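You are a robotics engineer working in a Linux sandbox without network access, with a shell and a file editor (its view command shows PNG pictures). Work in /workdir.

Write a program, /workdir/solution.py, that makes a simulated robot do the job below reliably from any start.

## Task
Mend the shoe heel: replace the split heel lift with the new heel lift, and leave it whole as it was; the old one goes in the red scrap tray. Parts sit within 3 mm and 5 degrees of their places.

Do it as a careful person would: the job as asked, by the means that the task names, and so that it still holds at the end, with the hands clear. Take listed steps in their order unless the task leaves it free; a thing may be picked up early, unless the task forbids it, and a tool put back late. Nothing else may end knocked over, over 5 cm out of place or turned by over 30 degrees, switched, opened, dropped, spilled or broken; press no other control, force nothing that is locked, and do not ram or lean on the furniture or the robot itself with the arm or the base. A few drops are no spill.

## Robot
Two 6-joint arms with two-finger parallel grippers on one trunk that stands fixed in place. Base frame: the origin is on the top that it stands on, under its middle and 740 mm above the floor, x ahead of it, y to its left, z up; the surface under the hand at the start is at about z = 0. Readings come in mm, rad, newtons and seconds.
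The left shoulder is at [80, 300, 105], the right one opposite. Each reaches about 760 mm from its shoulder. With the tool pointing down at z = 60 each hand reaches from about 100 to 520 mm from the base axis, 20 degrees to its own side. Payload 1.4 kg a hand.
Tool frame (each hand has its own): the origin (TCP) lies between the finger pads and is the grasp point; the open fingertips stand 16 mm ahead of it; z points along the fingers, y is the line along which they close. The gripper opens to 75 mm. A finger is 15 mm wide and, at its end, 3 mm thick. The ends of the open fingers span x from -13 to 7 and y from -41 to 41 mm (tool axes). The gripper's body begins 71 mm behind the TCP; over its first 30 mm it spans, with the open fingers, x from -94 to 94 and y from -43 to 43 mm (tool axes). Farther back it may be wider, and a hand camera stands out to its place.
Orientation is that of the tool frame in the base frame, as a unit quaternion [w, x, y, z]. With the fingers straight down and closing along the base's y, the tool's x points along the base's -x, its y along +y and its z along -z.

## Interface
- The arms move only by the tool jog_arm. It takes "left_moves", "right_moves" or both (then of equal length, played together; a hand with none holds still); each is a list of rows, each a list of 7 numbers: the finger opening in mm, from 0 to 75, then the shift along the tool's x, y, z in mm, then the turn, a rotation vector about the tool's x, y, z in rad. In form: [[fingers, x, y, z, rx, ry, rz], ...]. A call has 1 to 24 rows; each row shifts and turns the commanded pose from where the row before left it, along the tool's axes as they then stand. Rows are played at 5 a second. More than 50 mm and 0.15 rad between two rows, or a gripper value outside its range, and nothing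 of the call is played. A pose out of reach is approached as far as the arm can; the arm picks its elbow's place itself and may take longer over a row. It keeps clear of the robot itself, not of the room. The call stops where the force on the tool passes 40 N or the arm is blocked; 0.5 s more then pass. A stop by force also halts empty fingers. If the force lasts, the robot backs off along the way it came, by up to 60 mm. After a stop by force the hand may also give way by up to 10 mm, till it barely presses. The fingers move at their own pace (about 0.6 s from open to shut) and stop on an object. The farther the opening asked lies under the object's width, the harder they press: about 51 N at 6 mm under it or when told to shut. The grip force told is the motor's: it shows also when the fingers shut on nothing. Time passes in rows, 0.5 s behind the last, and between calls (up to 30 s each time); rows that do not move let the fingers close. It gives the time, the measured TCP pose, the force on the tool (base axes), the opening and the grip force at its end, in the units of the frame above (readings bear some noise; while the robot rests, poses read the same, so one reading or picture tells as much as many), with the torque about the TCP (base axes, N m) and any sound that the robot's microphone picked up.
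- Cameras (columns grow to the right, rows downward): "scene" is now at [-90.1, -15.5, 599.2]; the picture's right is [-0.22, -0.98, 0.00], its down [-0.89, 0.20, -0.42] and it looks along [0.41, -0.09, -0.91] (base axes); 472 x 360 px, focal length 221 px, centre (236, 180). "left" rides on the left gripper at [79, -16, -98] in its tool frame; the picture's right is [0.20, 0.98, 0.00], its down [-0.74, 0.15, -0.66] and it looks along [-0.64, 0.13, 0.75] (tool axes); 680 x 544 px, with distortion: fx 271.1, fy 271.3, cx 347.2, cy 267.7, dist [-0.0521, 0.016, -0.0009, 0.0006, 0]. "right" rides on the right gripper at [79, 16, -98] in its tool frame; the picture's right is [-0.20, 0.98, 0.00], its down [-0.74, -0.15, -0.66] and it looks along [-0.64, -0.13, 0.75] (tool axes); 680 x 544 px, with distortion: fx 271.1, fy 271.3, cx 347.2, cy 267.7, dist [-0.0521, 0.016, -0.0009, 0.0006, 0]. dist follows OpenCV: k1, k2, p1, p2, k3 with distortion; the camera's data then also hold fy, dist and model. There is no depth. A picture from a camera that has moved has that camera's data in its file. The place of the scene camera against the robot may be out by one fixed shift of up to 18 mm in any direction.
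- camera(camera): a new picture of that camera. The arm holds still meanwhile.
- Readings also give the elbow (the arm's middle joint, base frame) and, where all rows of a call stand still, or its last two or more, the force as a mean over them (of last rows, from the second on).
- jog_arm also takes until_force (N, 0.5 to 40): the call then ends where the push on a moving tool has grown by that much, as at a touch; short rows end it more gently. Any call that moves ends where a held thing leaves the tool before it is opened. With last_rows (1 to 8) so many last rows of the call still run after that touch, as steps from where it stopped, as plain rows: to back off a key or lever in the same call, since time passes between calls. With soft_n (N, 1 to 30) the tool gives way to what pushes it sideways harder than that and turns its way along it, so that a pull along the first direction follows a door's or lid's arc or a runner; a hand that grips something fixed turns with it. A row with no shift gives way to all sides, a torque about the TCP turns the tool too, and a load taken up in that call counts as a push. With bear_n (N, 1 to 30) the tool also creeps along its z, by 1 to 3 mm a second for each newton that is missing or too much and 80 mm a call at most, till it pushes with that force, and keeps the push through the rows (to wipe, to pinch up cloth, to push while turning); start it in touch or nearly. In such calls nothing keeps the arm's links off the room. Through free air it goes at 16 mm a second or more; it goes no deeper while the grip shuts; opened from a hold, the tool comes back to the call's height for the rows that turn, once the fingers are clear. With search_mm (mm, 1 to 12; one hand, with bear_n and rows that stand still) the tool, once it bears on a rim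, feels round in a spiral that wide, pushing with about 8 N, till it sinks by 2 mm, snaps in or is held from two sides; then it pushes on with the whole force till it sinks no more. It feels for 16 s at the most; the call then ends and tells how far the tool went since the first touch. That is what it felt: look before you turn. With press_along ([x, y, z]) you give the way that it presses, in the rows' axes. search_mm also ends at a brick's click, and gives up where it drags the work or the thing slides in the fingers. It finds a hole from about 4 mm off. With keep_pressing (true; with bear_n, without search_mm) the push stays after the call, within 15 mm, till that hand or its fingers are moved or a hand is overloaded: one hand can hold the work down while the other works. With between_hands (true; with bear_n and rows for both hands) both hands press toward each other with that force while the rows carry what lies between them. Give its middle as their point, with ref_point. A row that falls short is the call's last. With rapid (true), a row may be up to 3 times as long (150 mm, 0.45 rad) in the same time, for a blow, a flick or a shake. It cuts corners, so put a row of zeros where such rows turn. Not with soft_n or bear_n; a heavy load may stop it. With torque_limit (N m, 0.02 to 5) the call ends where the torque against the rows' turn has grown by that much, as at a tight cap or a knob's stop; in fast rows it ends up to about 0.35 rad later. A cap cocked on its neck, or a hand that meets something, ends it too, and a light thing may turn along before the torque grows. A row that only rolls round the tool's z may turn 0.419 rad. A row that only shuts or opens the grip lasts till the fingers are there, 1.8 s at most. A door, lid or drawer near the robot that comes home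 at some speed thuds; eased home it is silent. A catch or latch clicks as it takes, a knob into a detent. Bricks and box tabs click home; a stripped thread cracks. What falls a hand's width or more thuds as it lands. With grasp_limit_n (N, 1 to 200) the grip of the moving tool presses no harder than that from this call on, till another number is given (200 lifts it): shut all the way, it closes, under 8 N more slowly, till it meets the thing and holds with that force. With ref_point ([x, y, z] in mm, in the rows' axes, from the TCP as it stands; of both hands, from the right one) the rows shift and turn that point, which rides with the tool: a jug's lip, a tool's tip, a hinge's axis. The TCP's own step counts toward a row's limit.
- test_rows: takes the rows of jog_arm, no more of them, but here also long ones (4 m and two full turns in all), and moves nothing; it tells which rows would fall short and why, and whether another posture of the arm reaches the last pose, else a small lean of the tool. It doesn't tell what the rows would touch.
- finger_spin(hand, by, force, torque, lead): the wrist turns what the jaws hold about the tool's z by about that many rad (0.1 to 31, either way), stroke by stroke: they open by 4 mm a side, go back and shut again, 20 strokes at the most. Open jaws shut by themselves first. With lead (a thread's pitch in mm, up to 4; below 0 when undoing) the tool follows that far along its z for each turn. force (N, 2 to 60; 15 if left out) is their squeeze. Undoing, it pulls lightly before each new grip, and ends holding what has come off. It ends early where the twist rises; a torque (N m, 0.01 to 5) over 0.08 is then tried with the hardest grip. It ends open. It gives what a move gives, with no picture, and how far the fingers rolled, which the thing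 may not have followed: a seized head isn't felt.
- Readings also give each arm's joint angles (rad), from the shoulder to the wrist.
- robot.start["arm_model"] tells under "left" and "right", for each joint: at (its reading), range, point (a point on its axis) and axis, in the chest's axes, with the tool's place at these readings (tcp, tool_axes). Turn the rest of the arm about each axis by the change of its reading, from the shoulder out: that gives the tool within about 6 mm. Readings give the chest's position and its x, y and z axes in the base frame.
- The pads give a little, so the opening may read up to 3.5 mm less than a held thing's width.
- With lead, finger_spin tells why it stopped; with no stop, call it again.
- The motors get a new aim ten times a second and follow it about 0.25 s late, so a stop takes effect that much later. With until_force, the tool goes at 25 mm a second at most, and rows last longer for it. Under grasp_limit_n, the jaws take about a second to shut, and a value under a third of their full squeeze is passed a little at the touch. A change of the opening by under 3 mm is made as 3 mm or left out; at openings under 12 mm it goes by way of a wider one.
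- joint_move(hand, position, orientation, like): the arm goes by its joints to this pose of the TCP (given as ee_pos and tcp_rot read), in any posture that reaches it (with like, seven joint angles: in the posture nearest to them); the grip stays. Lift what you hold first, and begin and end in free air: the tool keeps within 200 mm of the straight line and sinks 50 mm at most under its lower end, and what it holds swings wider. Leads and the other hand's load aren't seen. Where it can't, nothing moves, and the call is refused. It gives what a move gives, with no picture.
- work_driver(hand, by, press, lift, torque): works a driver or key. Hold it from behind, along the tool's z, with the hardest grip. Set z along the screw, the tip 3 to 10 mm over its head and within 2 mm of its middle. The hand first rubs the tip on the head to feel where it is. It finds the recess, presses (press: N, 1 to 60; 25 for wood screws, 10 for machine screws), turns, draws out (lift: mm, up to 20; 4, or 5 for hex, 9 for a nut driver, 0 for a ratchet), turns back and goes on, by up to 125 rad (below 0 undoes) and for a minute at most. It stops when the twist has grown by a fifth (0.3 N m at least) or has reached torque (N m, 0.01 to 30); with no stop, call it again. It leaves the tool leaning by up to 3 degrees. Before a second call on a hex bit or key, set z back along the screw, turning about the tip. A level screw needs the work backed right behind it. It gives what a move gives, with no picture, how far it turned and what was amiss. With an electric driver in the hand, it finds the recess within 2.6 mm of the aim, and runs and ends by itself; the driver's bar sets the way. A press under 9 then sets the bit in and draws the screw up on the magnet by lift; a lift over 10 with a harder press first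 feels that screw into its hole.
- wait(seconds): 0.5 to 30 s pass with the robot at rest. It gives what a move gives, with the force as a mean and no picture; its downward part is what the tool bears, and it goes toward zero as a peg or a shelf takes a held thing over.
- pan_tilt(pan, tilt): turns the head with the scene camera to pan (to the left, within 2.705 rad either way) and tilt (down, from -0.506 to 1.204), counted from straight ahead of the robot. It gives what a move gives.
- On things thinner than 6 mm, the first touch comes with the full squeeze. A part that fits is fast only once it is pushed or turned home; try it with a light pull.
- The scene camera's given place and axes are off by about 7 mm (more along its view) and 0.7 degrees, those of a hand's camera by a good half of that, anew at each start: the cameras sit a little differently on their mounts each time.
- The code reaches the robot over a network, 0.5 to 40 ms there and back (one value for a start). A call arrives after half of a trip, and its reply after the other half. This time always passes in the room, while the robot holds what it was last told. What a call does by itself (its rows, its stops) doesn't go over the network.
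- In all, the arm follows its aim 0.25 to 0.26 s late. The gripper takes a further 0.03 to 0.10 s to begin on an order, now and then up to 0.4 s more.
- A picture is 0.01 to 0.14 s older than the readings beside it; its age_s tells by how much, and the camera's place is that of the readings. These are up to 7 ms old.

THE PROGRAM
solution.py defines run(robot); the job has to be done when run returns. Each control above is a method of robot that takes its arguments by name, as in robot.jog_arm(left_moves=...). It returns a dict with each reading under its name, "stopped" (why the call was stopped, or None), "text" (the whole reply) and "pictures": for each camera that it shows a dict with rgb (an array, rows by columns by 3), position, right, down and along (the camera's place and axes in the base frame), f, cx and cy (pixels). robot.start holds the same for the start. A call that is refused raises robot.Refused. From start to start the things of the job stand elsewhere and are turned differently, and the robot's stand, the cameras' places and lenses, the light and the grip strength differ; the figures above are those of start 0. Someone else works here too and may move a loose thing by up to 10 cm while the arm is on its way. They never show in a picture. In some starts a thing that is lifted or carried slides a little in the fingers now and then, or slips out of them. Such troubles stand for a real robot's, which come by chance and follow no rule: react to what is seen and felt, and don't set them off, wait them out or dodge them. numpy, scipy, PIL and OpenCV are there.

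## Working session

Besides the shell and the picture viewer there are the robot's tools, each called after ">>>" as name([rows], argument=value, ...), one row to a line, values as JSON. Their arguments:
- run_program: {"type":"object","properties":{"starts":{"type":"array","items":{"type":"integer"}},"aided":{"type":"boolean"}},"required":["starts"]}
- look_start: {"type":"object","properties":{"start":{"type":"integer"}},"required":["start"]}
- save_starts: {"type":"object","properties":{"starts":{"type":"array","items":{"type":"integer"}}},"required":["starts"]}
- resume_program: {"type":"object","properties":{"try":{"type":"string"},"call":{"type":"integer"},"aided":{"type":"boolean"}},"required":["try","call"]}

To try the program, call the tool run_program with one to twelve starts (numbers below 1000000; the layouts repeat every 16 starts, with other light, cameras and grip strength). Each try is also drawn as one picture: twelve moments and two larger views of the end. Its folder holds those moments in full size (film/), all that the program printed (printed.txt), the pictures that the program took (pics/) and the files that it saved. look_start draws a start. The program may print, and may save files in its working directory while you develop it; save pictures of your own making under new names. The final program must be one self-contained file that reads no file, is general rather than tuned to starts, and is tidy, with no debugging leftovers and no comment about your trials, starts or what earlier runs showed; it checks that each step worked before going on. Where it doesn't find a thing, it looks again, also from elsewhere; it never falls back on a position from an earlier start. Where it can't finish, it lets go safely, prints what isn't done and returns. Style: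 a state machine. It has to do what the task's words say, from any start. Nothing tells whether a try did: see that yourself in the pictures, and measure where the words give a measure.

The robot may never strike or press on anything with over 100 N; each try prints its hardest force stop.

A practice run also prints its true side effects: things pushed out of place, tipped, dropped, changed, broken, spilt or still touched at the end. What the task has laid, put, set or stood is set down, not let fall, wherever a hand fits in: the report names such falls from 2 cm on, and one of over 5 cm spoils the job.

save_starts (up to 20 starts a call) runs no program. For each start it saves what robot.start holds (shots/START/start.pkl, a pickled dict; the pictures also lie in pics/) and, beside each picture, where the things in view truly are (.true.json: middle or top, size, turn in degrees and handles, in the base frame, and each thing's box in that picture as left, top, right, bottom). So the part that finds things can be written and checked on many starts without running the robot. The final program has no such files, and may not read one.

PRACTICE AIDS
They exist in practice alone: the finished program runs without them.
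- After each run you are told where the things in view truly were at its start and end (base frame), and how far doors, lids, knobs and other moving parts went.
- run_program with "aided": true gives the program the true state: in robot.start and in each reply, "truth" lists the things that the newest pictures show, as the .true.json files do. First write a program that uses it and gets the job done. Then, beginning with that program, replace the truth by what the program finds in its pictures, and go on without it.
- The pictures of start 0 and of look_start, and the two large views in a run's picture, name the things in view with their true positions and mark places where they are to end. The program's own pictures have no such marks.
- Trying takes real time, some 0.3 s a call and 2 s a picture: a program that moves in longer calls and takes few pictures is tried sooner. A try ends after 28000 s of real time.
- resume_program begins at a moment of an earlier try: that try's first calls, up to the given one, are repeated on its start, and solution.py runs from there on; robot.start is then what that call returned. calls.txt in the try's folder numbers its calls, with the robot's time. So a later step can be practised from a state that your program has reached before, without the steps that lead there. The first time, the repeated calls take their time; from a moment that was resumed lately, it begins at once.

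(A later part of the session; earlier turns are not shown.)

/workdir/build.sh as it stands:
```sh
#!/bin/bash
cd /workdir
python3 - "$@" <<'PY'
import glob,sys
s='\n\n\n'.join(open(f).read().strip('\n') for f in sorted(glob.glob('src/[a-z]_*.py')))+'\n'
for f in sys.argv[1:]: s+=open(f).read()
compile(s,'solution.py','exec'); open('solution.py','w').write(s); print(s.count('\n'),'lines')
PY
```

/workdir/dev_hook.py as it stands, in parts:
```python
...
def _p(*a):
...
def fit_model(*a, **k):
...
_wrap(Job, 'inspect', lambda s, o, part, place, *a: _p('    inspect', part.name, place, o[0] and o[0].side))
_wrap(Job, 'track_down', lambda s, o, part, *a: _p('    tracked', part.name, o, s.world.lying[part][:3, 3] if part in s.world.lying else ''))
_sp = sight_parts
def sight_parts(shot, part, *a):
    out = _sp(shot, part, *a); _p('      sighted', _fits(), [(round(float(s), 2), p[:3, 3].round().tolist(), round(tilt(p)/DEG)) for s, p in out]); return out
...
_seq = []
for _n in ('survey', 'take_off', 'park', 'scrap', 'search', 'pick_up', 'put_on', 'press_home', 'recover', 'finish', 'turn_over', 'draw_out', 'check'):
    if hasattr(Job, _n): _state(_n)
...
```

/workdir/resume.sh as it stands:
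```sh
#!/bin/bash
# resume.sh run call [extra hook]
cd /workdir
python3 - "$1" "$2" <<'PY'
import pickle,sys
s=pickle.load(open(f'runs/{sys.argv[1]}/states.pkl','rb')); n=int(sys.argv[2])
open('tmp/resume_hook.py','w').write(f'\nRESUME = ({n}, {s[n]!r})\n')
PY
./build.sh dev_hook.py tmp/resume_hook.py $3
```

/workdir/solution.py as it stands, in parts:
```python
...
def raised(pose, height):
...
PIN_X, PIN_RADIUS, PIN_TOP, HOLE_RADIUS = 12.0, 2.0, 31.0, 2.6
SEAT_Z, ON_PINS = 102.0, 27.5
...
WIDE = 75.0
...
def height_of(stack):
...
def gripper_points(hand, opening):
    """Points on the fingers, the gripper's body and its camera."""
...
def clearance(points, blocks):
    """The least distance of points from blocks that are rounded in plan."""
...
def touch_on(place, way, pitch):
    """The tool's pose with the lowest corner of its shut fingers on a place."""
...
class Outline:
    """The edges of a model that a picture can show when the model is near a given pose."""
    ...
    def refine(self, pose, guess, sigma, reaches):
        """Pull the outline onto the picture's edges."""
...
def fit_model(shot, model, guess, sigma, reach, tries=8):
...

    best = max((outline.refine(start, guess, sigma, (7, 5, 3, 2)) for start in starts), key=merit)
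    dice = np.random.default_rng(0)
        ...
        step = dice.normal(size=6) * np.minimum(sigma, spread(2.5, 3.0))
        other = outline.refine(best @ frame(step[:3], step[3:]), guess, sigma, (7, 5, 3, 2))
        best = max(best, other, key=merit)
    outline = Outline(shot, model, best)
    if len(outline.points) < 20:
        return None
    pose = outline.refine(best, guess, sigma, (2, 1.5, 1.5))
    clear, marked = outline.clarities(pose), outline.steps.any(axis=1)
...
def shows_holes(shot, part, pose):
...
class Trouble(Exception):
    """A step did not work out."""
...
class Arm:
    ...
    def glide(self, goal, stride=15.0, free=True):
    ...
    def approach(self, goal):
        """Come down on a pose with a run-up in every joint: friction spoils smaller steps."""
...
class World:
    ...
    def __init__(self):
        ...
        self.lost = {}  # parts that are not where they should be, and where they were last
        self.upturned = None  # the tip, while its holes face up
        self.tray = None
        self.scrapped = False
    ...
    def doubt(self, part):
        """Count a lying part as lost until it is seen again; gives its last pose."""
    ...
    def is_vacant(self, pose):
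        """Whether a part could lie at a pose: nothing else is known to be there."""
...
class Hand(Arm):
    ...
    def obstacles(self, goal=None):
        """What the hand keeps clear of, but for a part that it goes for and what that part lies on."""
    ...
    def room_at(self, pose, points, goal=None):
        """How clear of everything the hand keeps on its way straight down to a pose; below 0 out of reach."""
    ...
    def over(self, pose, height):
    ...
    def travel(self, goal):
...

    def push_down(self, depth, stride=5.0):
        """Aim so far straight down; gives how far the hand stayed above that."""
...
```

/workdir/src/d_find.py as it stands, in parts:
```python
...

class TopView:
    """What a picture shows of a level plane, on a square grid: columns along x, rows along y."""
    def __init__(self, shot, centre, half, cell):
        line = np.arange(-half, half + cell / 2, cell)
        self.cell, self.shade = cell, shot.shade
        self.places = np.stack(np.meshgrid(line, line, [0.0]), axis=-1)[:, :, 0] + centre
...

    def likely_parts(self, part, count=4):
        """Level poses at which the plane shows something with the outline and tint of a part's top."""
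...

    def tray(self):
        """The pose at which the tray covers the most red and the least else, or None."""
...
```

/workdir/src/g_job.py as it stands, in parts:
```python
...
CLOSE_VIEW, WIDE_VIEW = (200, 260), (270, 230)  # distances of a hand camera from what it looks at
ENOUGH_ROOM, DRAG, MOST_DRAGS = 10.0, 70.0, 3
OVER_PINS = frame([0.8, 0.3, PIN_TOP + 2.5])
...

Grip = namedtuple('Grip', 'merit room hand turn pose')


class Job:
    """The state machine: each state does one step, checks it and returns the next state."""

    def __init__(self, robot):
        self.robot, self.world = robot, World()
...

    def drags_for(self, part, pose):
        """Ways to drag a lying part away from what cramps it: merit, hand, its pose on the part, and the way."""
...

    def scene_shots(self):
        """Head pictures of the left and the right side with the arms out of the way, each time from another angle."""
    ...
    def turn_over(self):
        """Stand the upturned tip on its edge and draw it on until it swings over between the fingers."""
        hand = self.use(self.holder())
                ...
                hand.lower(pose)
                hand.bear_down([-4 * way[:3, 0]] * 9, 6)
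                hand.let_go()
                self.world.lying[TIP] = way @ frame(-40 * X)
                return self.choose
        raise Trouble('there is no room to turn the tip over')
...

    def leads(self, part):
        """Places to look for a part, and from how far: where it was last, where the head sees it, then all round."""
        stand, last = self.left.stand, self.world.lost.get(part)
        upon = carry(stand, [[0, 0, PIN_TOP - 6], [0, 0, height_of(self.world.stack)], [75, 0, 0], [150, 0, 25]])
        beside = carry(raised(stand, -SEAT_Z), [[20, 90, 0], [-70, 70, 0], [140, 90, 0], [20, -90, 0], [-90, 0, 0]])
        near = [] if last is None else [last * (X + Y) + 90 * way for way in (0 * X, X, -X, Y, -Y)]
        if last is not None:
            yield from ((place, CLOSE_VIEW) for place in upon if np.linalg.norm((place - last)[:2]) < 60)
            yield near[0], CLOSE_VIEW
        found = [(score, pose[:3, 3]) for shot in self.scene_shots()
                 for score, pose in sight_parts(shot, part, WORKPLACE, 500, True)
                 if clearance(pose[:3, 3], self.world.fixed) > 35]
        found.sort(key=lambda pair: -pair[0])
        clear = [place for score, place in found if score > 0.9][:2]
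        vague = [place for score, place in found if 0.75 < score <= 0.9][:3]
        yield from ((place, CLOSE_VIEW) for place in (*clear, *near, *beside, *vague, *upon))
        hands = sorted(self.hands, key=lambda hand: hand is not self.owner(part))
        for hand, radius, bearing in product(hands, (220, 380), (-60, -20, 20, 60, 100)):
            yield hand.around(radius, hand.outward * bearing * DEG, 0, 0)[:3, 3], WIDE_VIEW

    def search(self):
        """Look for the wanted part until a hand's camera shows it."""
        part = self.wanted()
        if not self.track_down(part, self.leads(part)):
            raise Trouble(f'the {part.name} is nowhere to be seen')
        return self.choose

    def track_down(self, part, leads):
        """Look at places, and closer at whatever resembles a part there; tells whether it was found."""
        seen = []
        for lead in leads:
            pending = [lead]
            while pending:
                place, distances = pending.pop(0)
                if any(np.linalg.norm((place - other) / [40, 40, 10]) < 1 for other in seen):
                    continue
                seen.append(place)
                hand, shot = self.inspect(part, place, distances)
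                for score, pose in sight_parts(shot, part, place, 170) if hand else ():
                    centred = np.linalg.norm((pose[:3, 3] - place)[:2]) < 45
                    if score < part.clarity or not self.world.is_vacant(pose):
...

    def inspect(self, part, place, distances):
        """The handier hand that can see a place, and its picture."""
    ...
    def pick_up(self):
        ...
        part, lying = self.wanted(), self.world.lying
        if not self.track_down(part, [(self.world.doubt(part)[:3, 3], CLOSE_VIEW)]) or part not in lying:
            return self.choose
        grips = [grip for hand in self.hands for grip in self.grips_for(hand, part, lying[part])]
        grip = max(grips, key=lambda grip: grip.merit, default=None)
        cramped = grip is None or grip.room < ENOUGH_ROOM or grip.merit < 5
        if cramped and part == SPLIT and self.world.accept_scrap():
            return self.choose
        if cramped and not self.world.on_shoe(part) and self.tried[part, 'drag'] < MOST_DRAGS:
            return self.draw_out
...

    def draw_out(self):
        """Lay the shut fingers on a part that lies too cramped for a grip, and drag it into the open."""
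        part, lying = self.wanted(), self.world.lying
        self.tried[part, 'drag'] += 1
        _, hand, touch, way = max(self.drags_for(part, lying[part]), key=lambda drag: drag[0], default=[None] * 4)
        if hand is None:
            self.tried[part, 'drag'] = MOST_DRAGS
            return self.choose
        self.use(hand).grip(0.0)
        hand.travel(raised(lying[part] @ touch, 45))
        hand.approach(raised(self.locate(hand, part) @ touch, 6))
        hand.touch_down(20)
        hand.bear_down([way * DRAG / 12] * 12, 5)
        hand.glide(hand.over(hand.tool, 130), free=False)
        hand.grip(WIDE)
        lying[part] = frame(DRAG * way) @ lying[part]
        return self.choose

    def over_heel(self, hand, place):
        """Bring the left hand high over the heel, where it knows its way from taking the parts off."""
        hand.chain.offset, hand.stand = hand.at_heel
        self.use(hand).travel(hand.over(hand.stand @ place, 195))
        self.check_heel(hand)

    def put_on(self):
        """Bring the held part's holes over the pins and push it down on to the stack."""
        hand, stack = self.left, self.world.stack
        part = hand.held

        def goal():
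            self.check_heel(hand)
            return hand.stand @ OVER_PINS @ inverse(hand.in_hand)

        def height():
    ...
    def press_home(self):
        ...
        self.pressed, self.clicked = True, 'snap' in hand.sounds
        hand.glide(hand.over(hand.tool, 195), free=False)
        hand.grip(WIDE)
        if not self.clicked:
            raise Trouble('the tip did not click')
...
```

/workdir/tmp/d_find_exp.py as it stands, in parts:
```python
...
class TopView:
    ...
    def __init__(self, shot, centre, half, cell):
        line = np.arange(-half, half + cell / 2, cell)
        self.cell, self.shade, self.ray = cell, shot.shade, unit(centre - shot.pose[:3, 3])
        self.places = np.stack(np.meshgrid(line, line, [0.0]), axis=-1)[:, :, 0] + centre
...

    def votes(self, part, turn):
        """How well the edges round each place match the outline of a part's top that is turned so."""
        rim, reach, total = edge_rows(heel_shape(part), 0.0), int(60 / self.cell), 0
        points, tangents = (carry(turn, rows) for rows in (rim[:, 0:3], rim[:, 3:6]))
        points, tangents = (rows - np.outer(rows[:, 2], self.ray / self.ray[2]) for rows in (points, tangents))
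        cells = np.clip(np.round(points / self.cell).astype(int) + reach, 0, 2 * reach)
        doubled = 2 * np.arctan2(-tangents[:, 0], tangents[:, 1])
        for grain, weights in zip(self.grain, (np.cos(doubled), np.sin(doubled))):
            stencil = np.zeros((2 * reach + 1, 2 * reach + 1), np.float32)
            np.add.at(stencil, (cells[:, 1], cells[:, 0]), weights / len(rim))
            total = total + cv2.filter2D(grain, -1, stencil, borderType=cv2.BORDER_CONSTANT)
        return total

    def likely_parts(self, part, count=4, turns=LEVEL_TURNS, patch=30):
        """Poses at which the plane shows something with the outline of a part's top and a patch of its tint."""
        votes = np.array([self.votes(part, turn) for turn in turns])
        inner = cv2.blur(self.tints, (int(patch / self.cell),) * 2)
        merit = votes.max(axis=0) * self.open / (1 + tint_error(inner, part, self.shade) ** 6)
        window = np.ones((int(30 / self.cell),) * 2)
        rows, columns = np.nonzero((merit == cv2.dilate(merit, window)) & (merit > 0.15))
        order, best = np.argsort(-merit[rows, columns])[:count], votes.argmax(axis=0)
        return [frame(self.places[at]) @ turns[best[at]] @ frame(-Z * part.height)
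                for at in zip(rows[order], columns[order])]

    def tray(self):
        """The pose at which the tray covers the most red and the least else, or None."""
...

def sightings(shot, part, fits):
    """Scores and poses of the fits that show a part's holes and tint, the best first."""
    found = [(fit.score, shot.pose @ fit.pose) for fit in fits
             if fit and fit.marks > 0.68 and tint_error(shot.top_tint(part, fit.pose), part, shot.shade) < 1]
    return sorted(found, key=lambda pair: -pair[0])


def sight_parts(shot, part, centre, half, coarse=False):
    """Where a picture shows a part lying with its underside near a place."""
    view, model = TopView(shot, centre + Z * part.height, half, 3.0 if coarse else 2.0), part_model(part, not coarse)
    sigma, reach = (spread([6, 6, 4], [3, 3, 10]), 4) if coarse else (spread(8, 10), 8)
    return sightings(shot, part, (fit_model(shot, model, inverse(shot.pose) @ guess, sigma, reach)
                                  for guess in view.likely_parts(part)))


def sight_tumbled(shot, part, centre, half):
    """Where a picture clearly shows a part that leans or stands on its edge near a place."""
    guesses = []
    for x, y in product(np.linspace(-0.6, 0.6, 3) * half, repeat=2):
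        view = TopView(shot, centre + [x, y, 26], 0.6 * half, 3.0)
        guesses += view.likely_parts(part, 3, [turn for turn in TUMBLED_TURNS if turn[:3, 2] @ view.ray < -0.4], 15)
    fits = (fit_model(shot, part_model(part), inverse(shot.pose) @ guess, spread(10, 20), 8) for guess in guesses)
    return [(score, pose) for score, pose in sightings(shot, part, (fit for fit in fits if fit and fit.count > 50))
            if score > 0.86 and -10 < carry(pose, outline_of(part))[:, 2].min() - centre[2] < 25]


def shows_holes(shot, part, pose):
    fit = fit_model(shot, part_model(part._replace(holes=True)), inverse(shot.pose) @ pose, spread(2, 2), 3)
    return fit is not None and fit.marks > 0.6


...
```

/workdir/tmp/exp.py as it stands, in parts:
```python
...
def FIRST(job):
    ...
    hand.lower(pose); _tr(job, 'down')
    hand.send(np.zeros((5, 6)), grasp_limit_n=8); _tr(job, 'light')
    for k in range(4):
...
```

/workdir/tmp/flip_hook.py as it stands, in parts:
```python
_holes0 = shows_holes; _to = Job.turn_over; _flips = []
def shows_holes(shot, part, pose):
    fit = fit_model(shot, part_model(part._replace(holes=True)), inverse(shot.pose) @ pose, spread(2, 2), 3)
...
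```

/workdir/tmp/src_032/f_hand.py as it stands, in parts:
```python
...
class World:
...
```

>>> resume_program(try="039_start155", call=69, aided=true)

```text
start 155: the program ran to its end; ended at 131 s after 26 calls; force stops 0; side effects: none; picture: runs/040_start155/film.png
truly, at the start (base frame, mm): new heel lift middle [343.0, 168.0, 11.0], turned -6.0 degrees; sound heel lift middle [250.0, 71.0, 120.0], turned -90.0 degrees; rubber heel tip middle [250.0, 70.0, 132.0], turned -90.0 degrees; split heel lift middle [250.0, 71.0, 108.0], turned -90.0 degrees; red scrap tray top [320.0, -300.0, 4.0], turned -90.0 degrees; red scrap tray middle [320.0, -300.0, 15.0], turned -90.0 degrees; narrow heel lift middle [307.0, 344.0, 22.0], turned -6.0 degrees; lift board middle [300.0, 294.0, 8.0], turned -96.0 degrees; leaflet middle [550.0, 328.0, 133.0], turned -86.0 degrees; mended loafer middle [578.0, -387.0, 44.0], turned -82.0 degrees; mended loafer middle [682.0, -373.0, 44.0], turned -82.0 degrees
truly, at the end (base frame, mm): new heel lift middle [343.0, 168.0, 11.0], turned -6.0 degrees; sound heel lift middle [250.0, 71.0, 120.0], turned -90.0 degrees; rubber heel tip middle [313.0, 659.0, 27.0], turned 143.0 degrees; split heel lift middle [250.0, 71.0, 108.0], turned -90.0 degrees; red scrap tray top [320.0, -300.0, 4.0], turned -90.0 degrees; narrow heel lift middle [307.0, 344.0, 22.0], turned -6.0 degrees; lift board middle [300.0, 294.0, 8.0], turned -96.0 degrees; leaflet middle [550.0, 328.0, 133.0], turned -86.0 degrees
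down [([348.0, 640.0, 28.0], 83)] [330.  639.3  58.5] [-2.1 -2.3  5. ] 52.5 50.8
light [([348.0, 640.0, 29.0], 81)] [330.8 640.3  58.9] [-1.1 -0.3  3.3] 12.1 52.5
drag [([347.0, 639.0, 28.0], 84)] [329.2 639.6  59.5] [-0.7  0.2  0.7] 10.5 52.8
drag [([346.0, 638.0, 28.0], 87)] [326.7 636.7  58.8] [0.8 0.2 0.3] 11.1 52.8
drag [([345.0, 637.0, 28.0], 90)] [325.  634.   58.3] [-0.1 -0.1  0.1] 10.5 52.8
drag [([344.0, 635.0, 28.0], 93)] [323.1 631.1  57.2] [0.  0.3 0.3] 10.8 52.8
free [([313.0, 659.0, 27.0], 90)] [322.  629.7  92.7] [-1.1 -0.1 -1.7] 0.0 74.5
```

```bash
cd /workdir && python3 - <<'PY'
s=open('tmp/exp.py').read()
a=s.index("    hand.send(np.zeros((5")
s=s[:a]+'''    hand.bear_down([0 * X] * 3 + [-4 * way[:3, 0]] * 14, 6, grasp_limit_n=10); _tr(job, 'drag')
    hand.let_go(); _tr(job, 'free'); print(way[:3, 3])
'''
open('tmp/exp.py','w').write(s)
PY
./resume.sh 039_start155 69 tmp/exp.py
```

```text
1779 lines
```

>>> resume_program(try="039_start155", call=69, aided=true)

```text
start 155: the program ran to its end; ended at 125 s after 15 calls; force stops 0; side effects: none; picture: runs/041_start155/film.png
truly, at the start (base frame, mm): new heel lift middle [343.0, 168.0, 11.0], turned -6.0 degrees; sound heel lift middle [250.0, 71.0, 120.0], turned -90.0 degrees; rubber heel tip middle [250.0, 70.0, 132.0], turned -90.0 degrees; split heel lift middle [250.0, 71.0, 108.0], turned -90.0 degrees; red scrap tray top [320.0, -300.0, 4.0], turned -90.0 degrees; red scrap tray middle [320.0, -300.0, 15.0], turned -90.0 degrees; narrow heel lift middle [307.0, 344.0, 22.0], turned -6.0 degrees; lift board middle [300.0, 294.0, 8.0], turned -96.0 degrees; leaflet middle [550.0, 328.0, 133.0], turned -86.0 degrees; mended loafer middle [578.0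, -387.0, 44.0], turned -82.0 degrees; mended loafer middle [682.0, -373.0, 44.0], turned -82.0 degrees
truly, at the end (base frame, mm): new heel lift middle [343.0, 168.0, 11.0], turned -6.0 degrees; sound heel lift middle [250.0, 71.0, 120.0], turned -90.0 degrees; rubber heel tip middle [324.0, 609.0, 6.0], turned -131.0 degrees; split heel lift middle [250.0, 71.0, 108.0], turned -90.0 degrees; red scrap tray top [320.0, -300.0, 4.0], turned -90.0 degrees; narrow heel lift middle [307.0, 344.0, 22.0], turned -6.0 degrees; lift board middle [300.0, 294.0, 8.0], turned -96.0 degrees; leaflet middle [550.0, 328.0, 133.0], turned -86.0 degrees
down [([348.0, 639.0, 28.0], 82)] [330.7 639.   58.9] [-2.8 -1.5  5.3] 52.5 50.8
drag [([336.0, 624.0, 27.0], 121)] [308.9 612.   50.8] [ 1.  -0.7  0.2] 11.1 52.8
free [([324.0, 609.0, 6.0], 180)] [309.3 612.   88.6] [ 0.8 -0.2 -2.7] 0.1 74.5
[319.9 625.8   0. ]
```

```bash
cd /workdir && python3 - <<'PY'
exec(open('tmp/sub.py').read())
sub('g','''                hand.bear_down([-4 * way[:3, 0]] * 9, 6)
                hand.let_go()
                self.world.lying[TIP] = way @ frame(-40 * X)
''','''                hand.swing_over(-way[:3, 0])
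                self.world.lying[TIP] = way @ frame(-25 * X)
''')
sub('g','"""Stand the upturned tip on its edge and draw it on until it swings over between the fingers."""','"""Stand the upturned tip on its round edge and lay it over on to its holes."""')
s=open('src/f_hand.py').read().rstrip('\n')
s+='''

    def swing_over(self, way):
        """Draw a part that stands on its edge along, in a grip so light that it swings over, and let go."""
        try:
            self.bear_down([0 * way] * 3 + [4 * way] * 15, 6, grasp_limit_n=10)
            self.let_go()
        finally:
            self.send(np.zeros((1, 6)), grasp_limit_n=200)
'''
open('src/f_hand.py','w').write(s)
PY
cat > tmp/t2.py <<'EOF'
exec(open('tmp/t.py').read().split('for run,part')[0])
def runpics(run):
    calls=[l.split() for l in open(f'runs/{run}/calls.txt')]
    ns=[int(c[0]) for c in calls if c[-1]=='camera']
    fs=[f for f in sorted(glob.glob(f'runs/{run}/pics/*.png'),key=lambda f:int(os.path.basename(f).split('_')[0])) if not os.path.basename(f).startswith('000')]
    return dict(zip(ns,fs))
for run,lo,true in (('039_start152',84,(327,646,28)),('039_start153',95,(417,491,27)),('039_start155',84,(304,653,27)),('039_start156',106,(432,458,27))):
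    V=views(run,lo,9999)[:9]; part=TIP
    for n,f,c,hand in V:
        s=handshot(f,hand); s.shade=1; t=time.time(); r=sight_tumbled(s,part,c*[1,1,0],150); seen=[]; txt=[]
        for sc,m,cnt,p,te in r:
            ce=carry(p,centre_of(part)); low=carry(p,outline_of(part))[:,2].min()
            if any(np.linalg.norm(ce-o)<15 for o in seen) or te>1 or not -12<low<25: continue
            seen.append(ce); txt.append(f"{'OK' if np.linalg.norm(ce-true)<35 else 'xx'} {sc:.2f} n{cnt} t{tilt(p)/DEG:.0f} h{np.arctan2(p[1,2],p[0,2])/DEG:.0f} low{low:.0f}")
        print(run[9:],n,hand[0],int(np.linalg.norm((c-true)[:2])),' | '.join(txt[:3]),flush=True)
EOF
time python3 - < tmp/t2.py
```

```text
152 86 l 59 
152 89 l 59 
152 96 l 62 
152 98 l 139 OK 0.87 n51 t89 h-126 low4
152 100 l 64 
152 102 l 138 OK 0.82 n52 t78 h-129 low-4
152 105 l 505 xx 0.87 n68 t80 h172 low8
152 108 l 414 
152 111 l 625 xx 0.91 n70 t35 h157 low6
153 97 l 50 OK 0.91 n63 t88 h-159 low-4
153 99 l 50 OK 0.91 n65 t88 h-159 low-4
153 106 l 84 OK 0.96 n71 t88 h-160 low-5 | xx 0.88 n77 t29 h-172 low1
153 108 l 118 OK 0.98 n57 t88 h-158 low-5
153 110 l 15 OK 0.98 n68 t89 h-159 low-0 | xx 0.82 n54 t85 h-55 low-6
153 112 l 47 OK 0.98 n64 t89 h-159 low3 | xx 0.96 n52 t83 h-62 low-2
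153 114 l 138 OK 0.93 n64 t88 h-159 low-9
153 116 l 487 xx 0.93 n75 t51 h177 low6
153 118 l 402 
155 86 l 59 OK 0.93 n65 t92 h-131 low10
155 89 l 59 OK 0.92 n62 t92 h-131 low9
155 96 l 100 OK 0.94 n72 t92 h-131 low4 | xx 0.82 n76 t74 h144 low-7
155 98 l 115 
155 100 l 32 OK 0.98 n67 t92 h-131 low12
155 102 l 149 
155 105 l 604 xx 0.87 n69 t74 h-157 low-7 | xx 0.86 n71 t93 h1 low-10 | xx 0.83 n77 t66 h-151 low-11
155 107 l 513 xx 0.95 n66 t92 h-0 low-3 | xx 0.89 n77 t98 h-3 low4
155 111 r 724 xx 0.83 n54 t35 h-124 low3
156 108 l 54 xx 0.95 n52 t85 h-60 low-10 | OK 0.82 n59 t22 h35 low7
156 110 l 54 OK 0.89 n52 t90 h-155 low-5
156 117 l 30 
156 119 l 143 
156 121 l 112 xx 0.96 n74 t91 h-44 low6 | OK 0.90 n72 t86 h-151 low-11 | xx 0.88 n73 t74 h140 low-4
156 123 l 97 
156 126 l 522 
156 129 l 442 xx 0.91 n72 t98 h177 low12 | xx 0.86 n73 t96 h178 low5 | xx 0.83 n66 t41 h-9 low1
156 134 r 639 
real	2m22.297s
user	2m22.267s
sys	0m0.172s
```

```bash
cd /workdir && python3 - <<'PY'
exec(open('tmp/sub.py').read())
sub('d','''class TopView:''','''# The turns of a part that lies flat, and of one that stands on its straight front or on a side.
LYING = [frame(turn=Z * way * DEG) for way in range(0, 360, 15)]
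STANDING = [frame(turn=Z * way * DEG) @ frame(turn=Y * 90 * DEG) @ frame(turn=Z * spin * DEG)
            for way, spin in product(range(0, 360, 12), (0, 90, 270))]
GLOW = [[0, 0, 0], [0, 0.14, 0.14]]  # how light from the table widens the range of an upright face's tint


class TopView:''')
sub('d','self.cell, self.shade = cell, shot.shade','self.cell, self.shade, self.ray = cell, shot.shade, unit(centre - shot.pose[:3, 3])')
between('d','    def likely_parts(','    def tray(self)','''    def votes(self, part, turn):
        """How well the edges round each place match the outline of a part's top that is turned so."""
        rim, reach, total = edge_rows(heel_shape(part), 0.0), int(60 / self.cell), 0
        points, tangents = (carry(turn, rows) for rows in (rim[:, 0:3], rim[:, 3:6]))
        points, tangents = (rows - np.outer(rows[:, 2], self.ray / self.ray[2]) for rows in (points, tangents))
        cells = np.clip(np.round(points / self.cell).astype(int) + reach, 0, 2 * reach)
        doubled = 2 * np.arctan2(-tangents[:, 0], tangents[:, 1])
        for grain, weights in zip(self.grain, (np.cos(doubled), np.sin(doubled))):
            stencil = np.zeros((2 * reach + 1, 2 * reach + 1), np.float32)
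            np.add.at(stencil, (cells[:, 1], cells[:, 0]), weights / len(rim))
            total = total + cv2.filter2D(grain, -1, stencil, borderType=cv2.BORDER_CONSTANT)
        return total

    def likely_parts(self, part, count=4, turns=LYING, patch=30):
        """Poses at which the plane shows something with the outline of a part's top and a patch of its tint."""
        votes = np.array([self.votes(part, turn) for turn in turns])
        inner = cv2.blur(self.tints, (int(patch / self.cell),) * 2)
        merit = votes.max(axis=0) * self.open / (1 + tint_error(inner, part, self.shade) ** 6)
        window = np.ones((int(30 / self.cell),) * 2)
        rows, columns = np.nonzero((merit == cv2.dilate(merit, window)) & (merit > 0.15))
        order, best = np.argsort(-merit[rows, columns])[:count], votes.argmax(axis=0)
        return [frame(self.places[at]) @ turns[best[at]] @ frame(-Z * part.height)
                for at in zip(rows[order], columns[order])]

''')
between('d','def sight_parts(','def shows_holes','''def sightings(shot, part, fits):
    """Scores and poses of the fits that show a part's holes and tint, the best first."""
    found = [(fit.score, shot.pose @ fit.pose) for fit in fits
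             if fit and fit.marks > 0.68 and tint_error(shot.top_tint(part, fit.pose), part, shot.shade) < 1]
    return sorted(found, key=lambda pair: -pair[0])


def sight_parts(shot, part, centre, half, coarse=False):
    """Where a picture shows a part lying with its underside near a place."""
    view, model = TopView(shot, centre + Z * part.height, half, 3.0 if coarse else 2.0), part_model(part, not coarse)
    sigma, reach = (spread([6, 6, 4], [3, 3, 10]), 4) if coarse else (spread(8, 10), 8)
    return sightings(shot, part, (fit_model(shot, model, inverse(shot.pose) @ guess, sigma, reach)
                                  for guess in view.likely_parts(part)))


def sight_standing(shot, part, centre):
    """Where a picture clearly shows a part on its edge near a place: frames in its middle, x across its faces."""
    part, guesses = part._replace(tint=np.add(part.tint, GLOW)), []
    for x, y in product((-90, 0, 90), repeat=2):
        view = TopView(shot, np.array([centre[0] + x, centre[1] + y, part.width / 2]), 85, 3.0)
        for turns in (STANDING[0::3], STANDING[1::3], STANDING[2::3]):
            turns = [turn for turn in turns if turn[:3, 2] @ view.ray < -0.15]
            guesses += view.likely_parts(part, 2, turns, 12) if turns else []
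    fits = (fit_model(shot, part_model(part, False), inverse(shot.pose) @ guess, spread(10, 10), 8) for guess in guesses)
    return [(score, frame(carry(pose, centre_of(part)), Z * np.arctan2(pose[1, 2], pose[0, 2])))
            for score, pose in sightings(shot, part, (fit for fit in fits if fit and fit.count > 45))
            if score > 0.84 and abs(pose[2, 2]) < 0.15 and -12 < carry(pose, outline_of(part))[:, 2].min() < 16]


''')
PY
cat > tmp/t3.py <<'EOF'
exec(open('tmp/lib.py').read())
import re
def runpics(run):
    calls=[l.split() for l in open(f'runs/{run}/calls.txt')]
    ns=[int(c[0]) for c in calls if c[-1]=='camera']
    fs=[f for f in sorted(glob.glob(f'runs/{run}/pics/*.png'),key=lambda f:int(os.path.basename(f).split('_')[0])) if not os.path.basename(f).startswith('000')]
    return dict(zip(ns,fs))
def views(run,lo,hi=9999):
    P=runpics(run); n=0; out=[]
    for l in open(f'runs/{run}/log.txt'):
        m=re.match(r'\s+#(\d+) camera',l)
        if m: n=int(m[1])
        m=re.match(r'\s+inspect .*\[(.*)\] (left|right)',l)
        if m and lo<=n<=hi: out.append((n,P[n],np.array(m[1].split(),float),m[2]))
    return out
CASES=[('039_start152',TIP,85,(327,646,28)),('039_start153',TIP,96,(417,491,27)),('039_start155',TIP,85,(304,653,27)),('039_start156',TIP,107,(432,458,27)),('039_start157',TIP,82,None),('033_start99',SPLIT,80,(329,-98,29)),
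('033_start99',SOUND,80,None),('033_start106',NEW,74,None),('033_start106',TIP,74,None),('033_start106',SPLIT,74,None)]
def work(case):
    run,part,lo,true=case; out=[]
    for n,f,c,hand in views(run,lo)[:16]:
        s=handshot(f,hand); s.shade=1; out.append((n,hand,c,sight_standing(s,part,c)))
    return out
res=[work(c) for c in CASES[HALF::2]]
pickle.dump([((c[0],c[1].name,c[3]),r) for c,r in zip(CASES[HALF::2],res)],open(f'tmp/stand{HALF}.pkl','wb'))
EOF
cat > tmp/t4.py <<'EOF'
import pickle,numpy as np
for h in (0,1):
  for (run,name,true),V in pickle.load(open(f'tmp/stand{h}.pkl','rb')):
    A=[(k,s,p) for k,(n,hand,c,r) in enumerate(V) for s,p in r]; cl=[]
    for k,s,p in sorted(A,key=lambda a:-a[1]):
        for c in cl:
            if np.linalg.norm((c[0]-p)[:3,3])<20 and abs(c[0][:3,0]@p[:3,0])>0.97: c[1].setdefault(k,s); break
        else: cl.append((p,{k:s}))
    cl.sort(key=lambda c:-sum(c[1].values()))
    print(run[4:],name[:6],true,' | '.join(f"{c[0][:2,3].round()} {[(k,round(float(s),2)) for k,s in c[1].items()]}" for c in cl[:4]))
EOF
time ( (echo HALF=0; cat tmp/t3.py) | OMP_NUM_THREADS=1 python3 - & (echo HALF=1; cat tmp/t3.py) | OMP_NUM_THREADS=1 python3 - ; wait ); python3 - < tmp/t4.py
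```

```text
start152 rubber (327, 646, 28) [305. 123.] [(6, 0.91)] | [213.  88.] [(13, 0.88)] | [323. 642.] [(3, 0.87)] | [263. 174.] [(10, 0.85)]
start155 rubber (304, 653, 27) [306. 662.] [(4, 0.98), (2, 0.94), (0, 0.93), (1, 0.93)] | [237.  85.] [(11, 0.87), (9, 0.86)] | [502. 724.] [(2, 0.95)] | [282.  27.] [(7, 0.94)]
start157 rubber None [316. 679.] [(4, 0.97), (2, 0.95), (0, 0.95), (1, 0.91)] | [508. 724.] [(2, 0.99)] | [237.  20.] [(13, 0.92)] | [309.  45.] [(12, 0.91)]
start99 sound  None 
start106 rubber None [300.  31.] [(6, 0.95)] | [265.  86.] [(6, 0.85)] | [225.   1.] [(14, 0.85)]
start153 rubber (417, 491, 27) [423. 490.] [(3, 0.98), (5, 0.98), (4, 0.98), (2, 0.96), (6, 0.93), (1, 0.91), (0, 0.91)] | [226. -19.] [(13, 0.9)] | [486. 649.] [(5, 0.88)] | [233. -10.] [(13, 0.84)]
start156 rubber (432, 458, 27) [438. 462.] [(2, 0.95), (4, 0.9)] | [432. 629.] [(4, 1.0)] | [254. -10.] [(7, 0.96)] | [190. -76.] [(11, 0.94)]
start99 split  (329, -98, 29) [331. -93.] [(9, 0.96), (0, 0.93), (2, 0.92), (3, 0.89)] | [192.  23.] [(7, 0.87)] | [215.  57.] [(11, 0.84)] | [211.  30.] [(7, 0.84)]
start106 new he None [294. 405.] [(4, 0.87)] | [245.  12.] [(13, 0.85)]
start106 split  None [303.  18.] [(6, 0.97)] | [304.  67.] [(6, 0.95)] | [294. 405.] [(4, 0.87)]
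real	2m31.158s
user	4m30.512s
sys	0m0.473s
```

```bash
cd /workdir && python3 - <<'PY'
exec(open('tmp/sub.py').read())
between('d','def sight_standing(','def shows_holes','''def sight_standing(shot, part, centre):
    """Where a picture clearly shows a part on its edge near a place: scores, and frames with x across its faces."""
    part, guesses = part._replace(tint=np.add(part.tint, GLOW)), []
    for x, y in product((-90, 0, 90), repeat=2):
        view = TopView(shot, np.array([centre[0] + x, centre[1] + y, part.width / 2]), 85, 3.0)
        for turns in STANDING:
            turns = [turn for turn in turns if turn[:3, 2] @ view.ray < -0.15]
            guesses += view.likely_parts(part, 2, turns, 12) if turns else []
    model = part_model(part, holes=False)
    fits = (fit_model(shot, model, inverse(shot.pose) @ guess, spread(10, 10), 8) for guess in guesses)
    return [(score, frame(carry(pose, centre_of(part)), Z * np.arctan2(pose[1, 2], pose[0, 2])))
            for score, pose in sightings(shot, part, (fit for fit in fits if fit and fit.count > 45))
            if score > 0.84 and abs(pose[2, 2]) < 0.15 and -12 < carry(pose, outline_of(part))[:, 2].min() < 16]


def find_standing(views, part):
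    """The frame of a part on its edge on which at least two pictures of places agree, or None."""
    sighted = [sight_standing(shot, part, place) for place, shot in views if shot]

    def support(pose):
        return sum(max((score for score, other in found if np.linalg.norm((pose - other)[:3, 3]) < 20
                        and abs(pose[:3, 0] @ other[:3, 0]) > 0.97), default=0) for found in sighted)

    return max((pose for found in sighted for _, pose in found if support(pose) > 1.8), key=support, default=None)


''')
sub('d','''STANDING = [frame(turn=Z * way * DEG) @ frame(turn=Y * 90 * DEG) @ frame(turn=Z * spin * DEG)
            for way, spin in product(range(0, 360, 12), (0, 90, 270))]''','''STANDING = [[frame(turn=Z * way * DEG) @ frame(turn=Y * 90 * DEG) @ frame(turn=Z * spin * DEG)
             for way in range(0, 360, 12)] for spin in (0, 90, 270)]''')
between('g','    def drags_for(','    def scene_shots','''    def strokes_for(self, part, tracks):
        """Ways to move the shut fingers along tracks, each a start and a direction, that lead into the open."""
        blocks = self.left.obstacles(part)
        for start, way in tracks:
            rooms = [clearance((start + share * STROKE * way) * (X + Y) + 3 * Z, blocks) for share in (0, 0.3, 0.6, 1)]
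            if min(rooms[1:]) < min(rooms[0] + 5, 35):
                continue
            openness = min(clearance(start + STROKE * way + 60 * Z, blocks), 100)
            for hand, turn, pitch in product(self.hands, np.arange(-120, 121, 30) * DEG, (-20, -5, 10, 25)):
                points = gripper_points(hand.side, 0.0)
                tool = touch_on(start, hand.chain.bearing(start) + turn, pitch * DEG)
                room = hand.room_at(tool, points, part)
                if room > 5 and hand.room_at(frame(STROKE * way) @ tool, points, part) > 5:
                    yield Stroke(min(room, 20) + 0.3 * openness - 0.05 * abs(pitch - 10) - abs(turn), hand, tool, way)

''')
between('g','    def draw_out(','    def over_heel','''    def draw_out(self):
        """Lay the shut fingers on a part that lies too cramped for a grip, and drag it into the open."""
        part, lying = self.wanted(), self.world.lying
        top = carry(lying[part], centre_of(part) + Z * part.height / 2)
        stroke = best(self.strokes_for(part, ((top + 12 * turn[:3, 0], turn[:3, 0]) for turn in LYING[::2])))
        self.tried[part, 'drag'] += 1 if stroke else MOST_STROKES
        if stroke:
            hand, touch = self.use(stroke.hand), inverse(lying[part]) @ stroke.pose
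            hand.grip(0.0)
            hand.travel(raised(stroke.pose, 45))
            hand.approach(raised(self.locate(hand, part) @ touch, 6))
            hand.touch_down(20)
            hand.bear_down([stroke.way * STROKE / 12] * 12, 5)
            hand.withdraw(130)
            lying[part] = frame(STROKE * stroke.way) @ lying[part]
        return self.choose

    def topple(self):
        """Push over a part that stands on its edge, with the shut fingers high on its face."""
        part, (way, _, _, middle) = self.wanted(), self.world.standing[:3].T
        stroke = best(self.strokes_for(part, ((middle + 12 * Z - side * STROKE / 2, side) for side in (way, -way))))
        self.tried[part, 'topple'] += 1 if stroke else MOST_STROKES
        if stroke:
            hand = self.use(stroke.hand)
            hand.grip(0.0)
            hand.travel(raised(stroke.pose, 45))
            hand.glide(stroke.pose)
            hand.glide(frame(STROKE * stroke.way) @ stroke.pose, 6)
            hand.withdraw(130)
            self.world.lost[part] = middle + 35 * stroke.way
        return self.choose

''')
between('g','    def leads(','    def inspect(','''    def leads(self, part):
        """Likely places for a part: on the shoe, where it was last, where the head sees it, and beside the shoe."""
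        stand, last = self.left.stand, self.world.lost.get(part)
        upon = carry(stand, [[0, 0, PIN_TOP - 6], [0, 0, height_of(self.world.stack)], [75, 0, 0], [150, 0, 25]])
        beside = carry(raised(stand, -SEAT_Z), [[20, 90, 0], [-70, 70, 0], [140, 90, 0], [20, -90, 0], [-90, 0, 0]])
        near = [] if last is None else [last * (X + Y) + 90 * way for way in (0 * X, X, -X, Y, -Y)]
        if last is not None:
            yield from (place for place in upon if np.linalg.norm((place - last)[:2]) < 60)
            yield near[0]
        found = [(score, pose[:3, 3]) for shot in self.scene_shots()
                 for score, pose in sight_parts(shot, part, WORKPLACE, 500, True)
                 if clearance(pose[:3, 3], self.world.fixed) > 35]
        found.sort(key=lambda pair: -pair[0])
        clear = [place for score, place in found if score > 0.9][:2]
        vague = [place for score, place in found if 0.75 < score <= 0.9][:3]
        yield from (*clear, *near, *beside, *vague, *upon)

    def search(self):
        """Look for the wanted part, lying or on its edge: first at likely places, then all round."""
        part = self.wanted()
        hands = sorted(self.hands, key=lambda hand: hand is not self.owner(part))
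        all_round = [hand.around(radius, hand.outward * bearing * DEG, 0, 0)[:3, 3]
                     for hand, radius, bearing in product(hands, (220, 380), (-60, -20, 20, 60, 100))]
        for places, distances in ((self.leads(part), CLOSE_VIEW), (all_round, WIDE_VIEW)):
            views = self.track_down(part, places, distances)
            if part in self.world.lying or part in self.world.stack:
                return self.choose
            self.world.standing = find_standing(views, part) if self.tried[part, 'topple'] < MOST_STROKES else None
            if self.world.standing is not None:
                return self.topple
        raise Trouble(f'the {part.name} is nowhere to be seen')

    def track_down(self, part, places, distances=CLOSE_VIEW):
        """Look at places, and closer at what resembles a part there, until it is found; gives the views taken."""
        views = []
        for lead in places:
            pending = [lead]
            while pending:
                place = pending.pop(0)
                if any(np.linalg.norm((place - other) / [40, 40, 10]) < 1 for other, _ in views):
                    continue
                hand, shot = self.inspect(part, place, distances if place is lead else CLOSE_VIEW)
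                views.append((place, shot))
                for score, pose in sight_parts(shot, part, place, 170) if shot else ():
                    if score < part.clarity or not self.world.is_vacant(pose):
                        continue
                    if score > 0.9 or np.linalg.norm((pose[:3, 3] - place)[:2]) < 45:
                        self.note(hand, shot, part, pose)
                        if part == TIP:
                            self.world.upturned = TIP if shows_holes(shot, TIP, pose) else None
                        return views
                    pending.append(pose[:3, 3])
        return views

''')
sub('g','''        if not self.track_down(part, [(self.world.doubt(part)[:3, 3], CLOSE_VIEW)]) or part not in lying:
            return self.choose
        grips = [grip for hand in self.hands for grip in self.grips_for(hand, part, lying[part])]
        grip = max(grips, key=lambda grip: grip.merit, default=None)
''','''        self.track_down(part, [self.world.doubt(part)[:3, 3]])
        if part not in lying:
            return self.choose
        grip = best(grip for hand in self.hands for grip in self.grips_for(hand, part, lying[part]))
''')
sub('g',"self.tried[part, 'drag'] < MOST_DRAGS","self.tried[part, 'drag'] < MOST_STROKES")
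sub('g','ENOUGH_ROOM, DRAG, MOST_DRAGS = 10.0, 70.0, 3','ENOUGH_ROOM, STROKE, MOST_STROKES = 10.0, 70.0, 3')
sub('g','''Grip = namedtuple('Grip', 'merit room hand turn pose')
''','''Grip = namedtuple('Grip', 'merit room hand turn pose')
Stroke = namedtuple('Stroke', 'merit hand pose way')


def best(ways):
    return max(ways, key=lambda way: way.merit, default=None)
''')
sub('g','''        hand.glide(hand.over(hand.tool, 195), free=False)
        hand.grip(WIDE)
        if not self.clicked''','''        hand.withdraw(195)
        if not self.clicked''')
sub('f','''    def push_down(''','''    def withdraw(self, height):
        """Lift the shut fingers off what they touch, and open them."""
        self.glide(self.over(self.tool, height), free=False)
        self.grip(WIDE)

    def push_down(''')
sub('f','''        self.upturned = None  # the tip, while its holes face up
''','''        self.standing = None  # where a lost part seems to stand on its edge
        self.upturned = None  # the tip, while its holes face up
''')
sub('d','order, best = np.argsort(-merit[rows, columns])[:count], votes.argmax(axis=0)','order, choice = np.argsort(-merit[rows, columns])[:count], votes.argmax(axis=0)')
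sub('d','turns[best[at]]','turns[choice[at]]')
sub('c','''    best = max((outline.refine(start, guess, sigma, (7, 5, 3, 2)) for start in starts), key=merit)''','''    pose = max((outline.refine(start, guess, sigma, (7, 5, 3, 2)) for start in starts), key=merit)''')
sub('c','''outline.refine(best @ frame(step[:3], step[3:]), guess, sigma, (7, 5, 3, 2))
        best = max(best, other, key=merit)
    outline = Outline(shot, model, best)''','''outline.refine(pose @ frame(step[:3], step[3:]), guess, sigma, (7, 5, 3, 2))
        pose = max(pose, other, key=merit)
    outline = Outline(shot, model, pose)''')
sub('c','pose = outline.refine(best, guess, sigma, (2, 1.5, 1.5))','pose = outline.refine(pose, guess, sigma, (2, 1.5, 1.5))')
sub('g','''def best(ways):
    return max(ways''','''def best_way(ways):
    return max(ways''')
s=open('src/g_job.py').read().replace('= best(','= best_way(')
s=s.replace('''        part, (way, _, _, middle) = self.wanted(), self.world.standing[:3].T
        stroke = best_way(self.strokes_for(part, ((middle + 12 * Z - side * STROKE / 2, side) for side in (way, -way))))
''','''        part, middle, across = self.wanted(), self.world.standing[:3, 3], self.world.standing[:3, 0]
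        tracks = [(middle + 12 * Z - way * STROKE / 2, way) for way in (across, -across)]
        stroke = best_way(self.strokes_for(part, tracks))
''')
open('src/g_job.py','w').write(s)
sub('dev_hook.py',"'turn_over', 'draw_out'","'turn_over', 'topple', 'draw_out'")
sub('dev_hook.py',"_p('    tracked', part.name, o, ","_p('    tracked', part.name, len(o), ")
PY
./build.sh; awk 'length>120' solution.py; ./resume.sh 033_start99 79 2>&1 | tail -1; grep -o "search:split#[0-9]*" runs/033_start99/printed.txt | head -1
```

```text
1747 lines
1836 lines
search:split#79
```

```bash
cd /workdir && ls && ls src tmp | head -100 && cat build.sh resume.sh && wc -l src/*.py
```

```text
ba.py
ba2.py
ba3.py
build.sh
col.py
data
dev_head.py
dev_hook.py
kin.py
lg.sh
lg2.sh
mont.py
pics
resume.sh
runs
shots
solution.py
src
start0
tmp
vis.py
src:
a_geom.py
b_model.py
c_fit.py
d_find.py
e_arm.py
f_hand.py
g_job.py

tmp:
R.npy
a.png
b_model_old.py
ba.pkl
collect.py
d_find_exp.py
drop_hook.py
exp.py
exp1.py
exp2.py
exp3.py
exp4.py
exp_find.py
fake.py
flip_hook.py
hyst.py
lib.py
m.png
m0.png
m1.png
m2.png
o.png
o2.png
off.py
resume_hook.py
solution_027.py
solution_032.py
solution_035.py
src_020
src_026
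src_027
src_031
src_031b
src_032
src_035
src_tumbled
stand0.pkl
stand1.pkl
sub.py
t.py
t2.py
t3.py
t4.py
v.png
#!/bin/bash
cd /workdir
python3 - "$@" <<'PY'
import glob,sys
s='\n\n\n'.join(open(f).read().strip('\n') for f in sorted(glob.glob('src/[a-z]_*.py')))+'\n'
for f in sys.argv[1:]: s+=open(f).read()
compile(s,'solution.py','exec'); open('solution.py','w').write(s); print(s.count('\n'),'lines')
PY
#!/bin/bash
# resume.sh run call [extra hook]
cd /workdir
python3 - "$1" "$2" <<'PY'
import pickle,sys
s=pickle.load(open(f'runs/{sys.argv[1]}/states.pkl','rb')); n=int(sys.argv[2])
open('tmp/resume_hook.py','w').write(f'\nRESUME = ({n}, {s[n]!r})\n')
PY
./build.sh dev_hook.py tmp/resume_hook.py $3
   95 src/a_geom.py
  230 src/b_model.py
  200 src/c_fit.py
  151 src/d_find.py
  215 src/e_arm.py
  299 src/f_hand.py
  549 src/g_job.py
 1739 total
```

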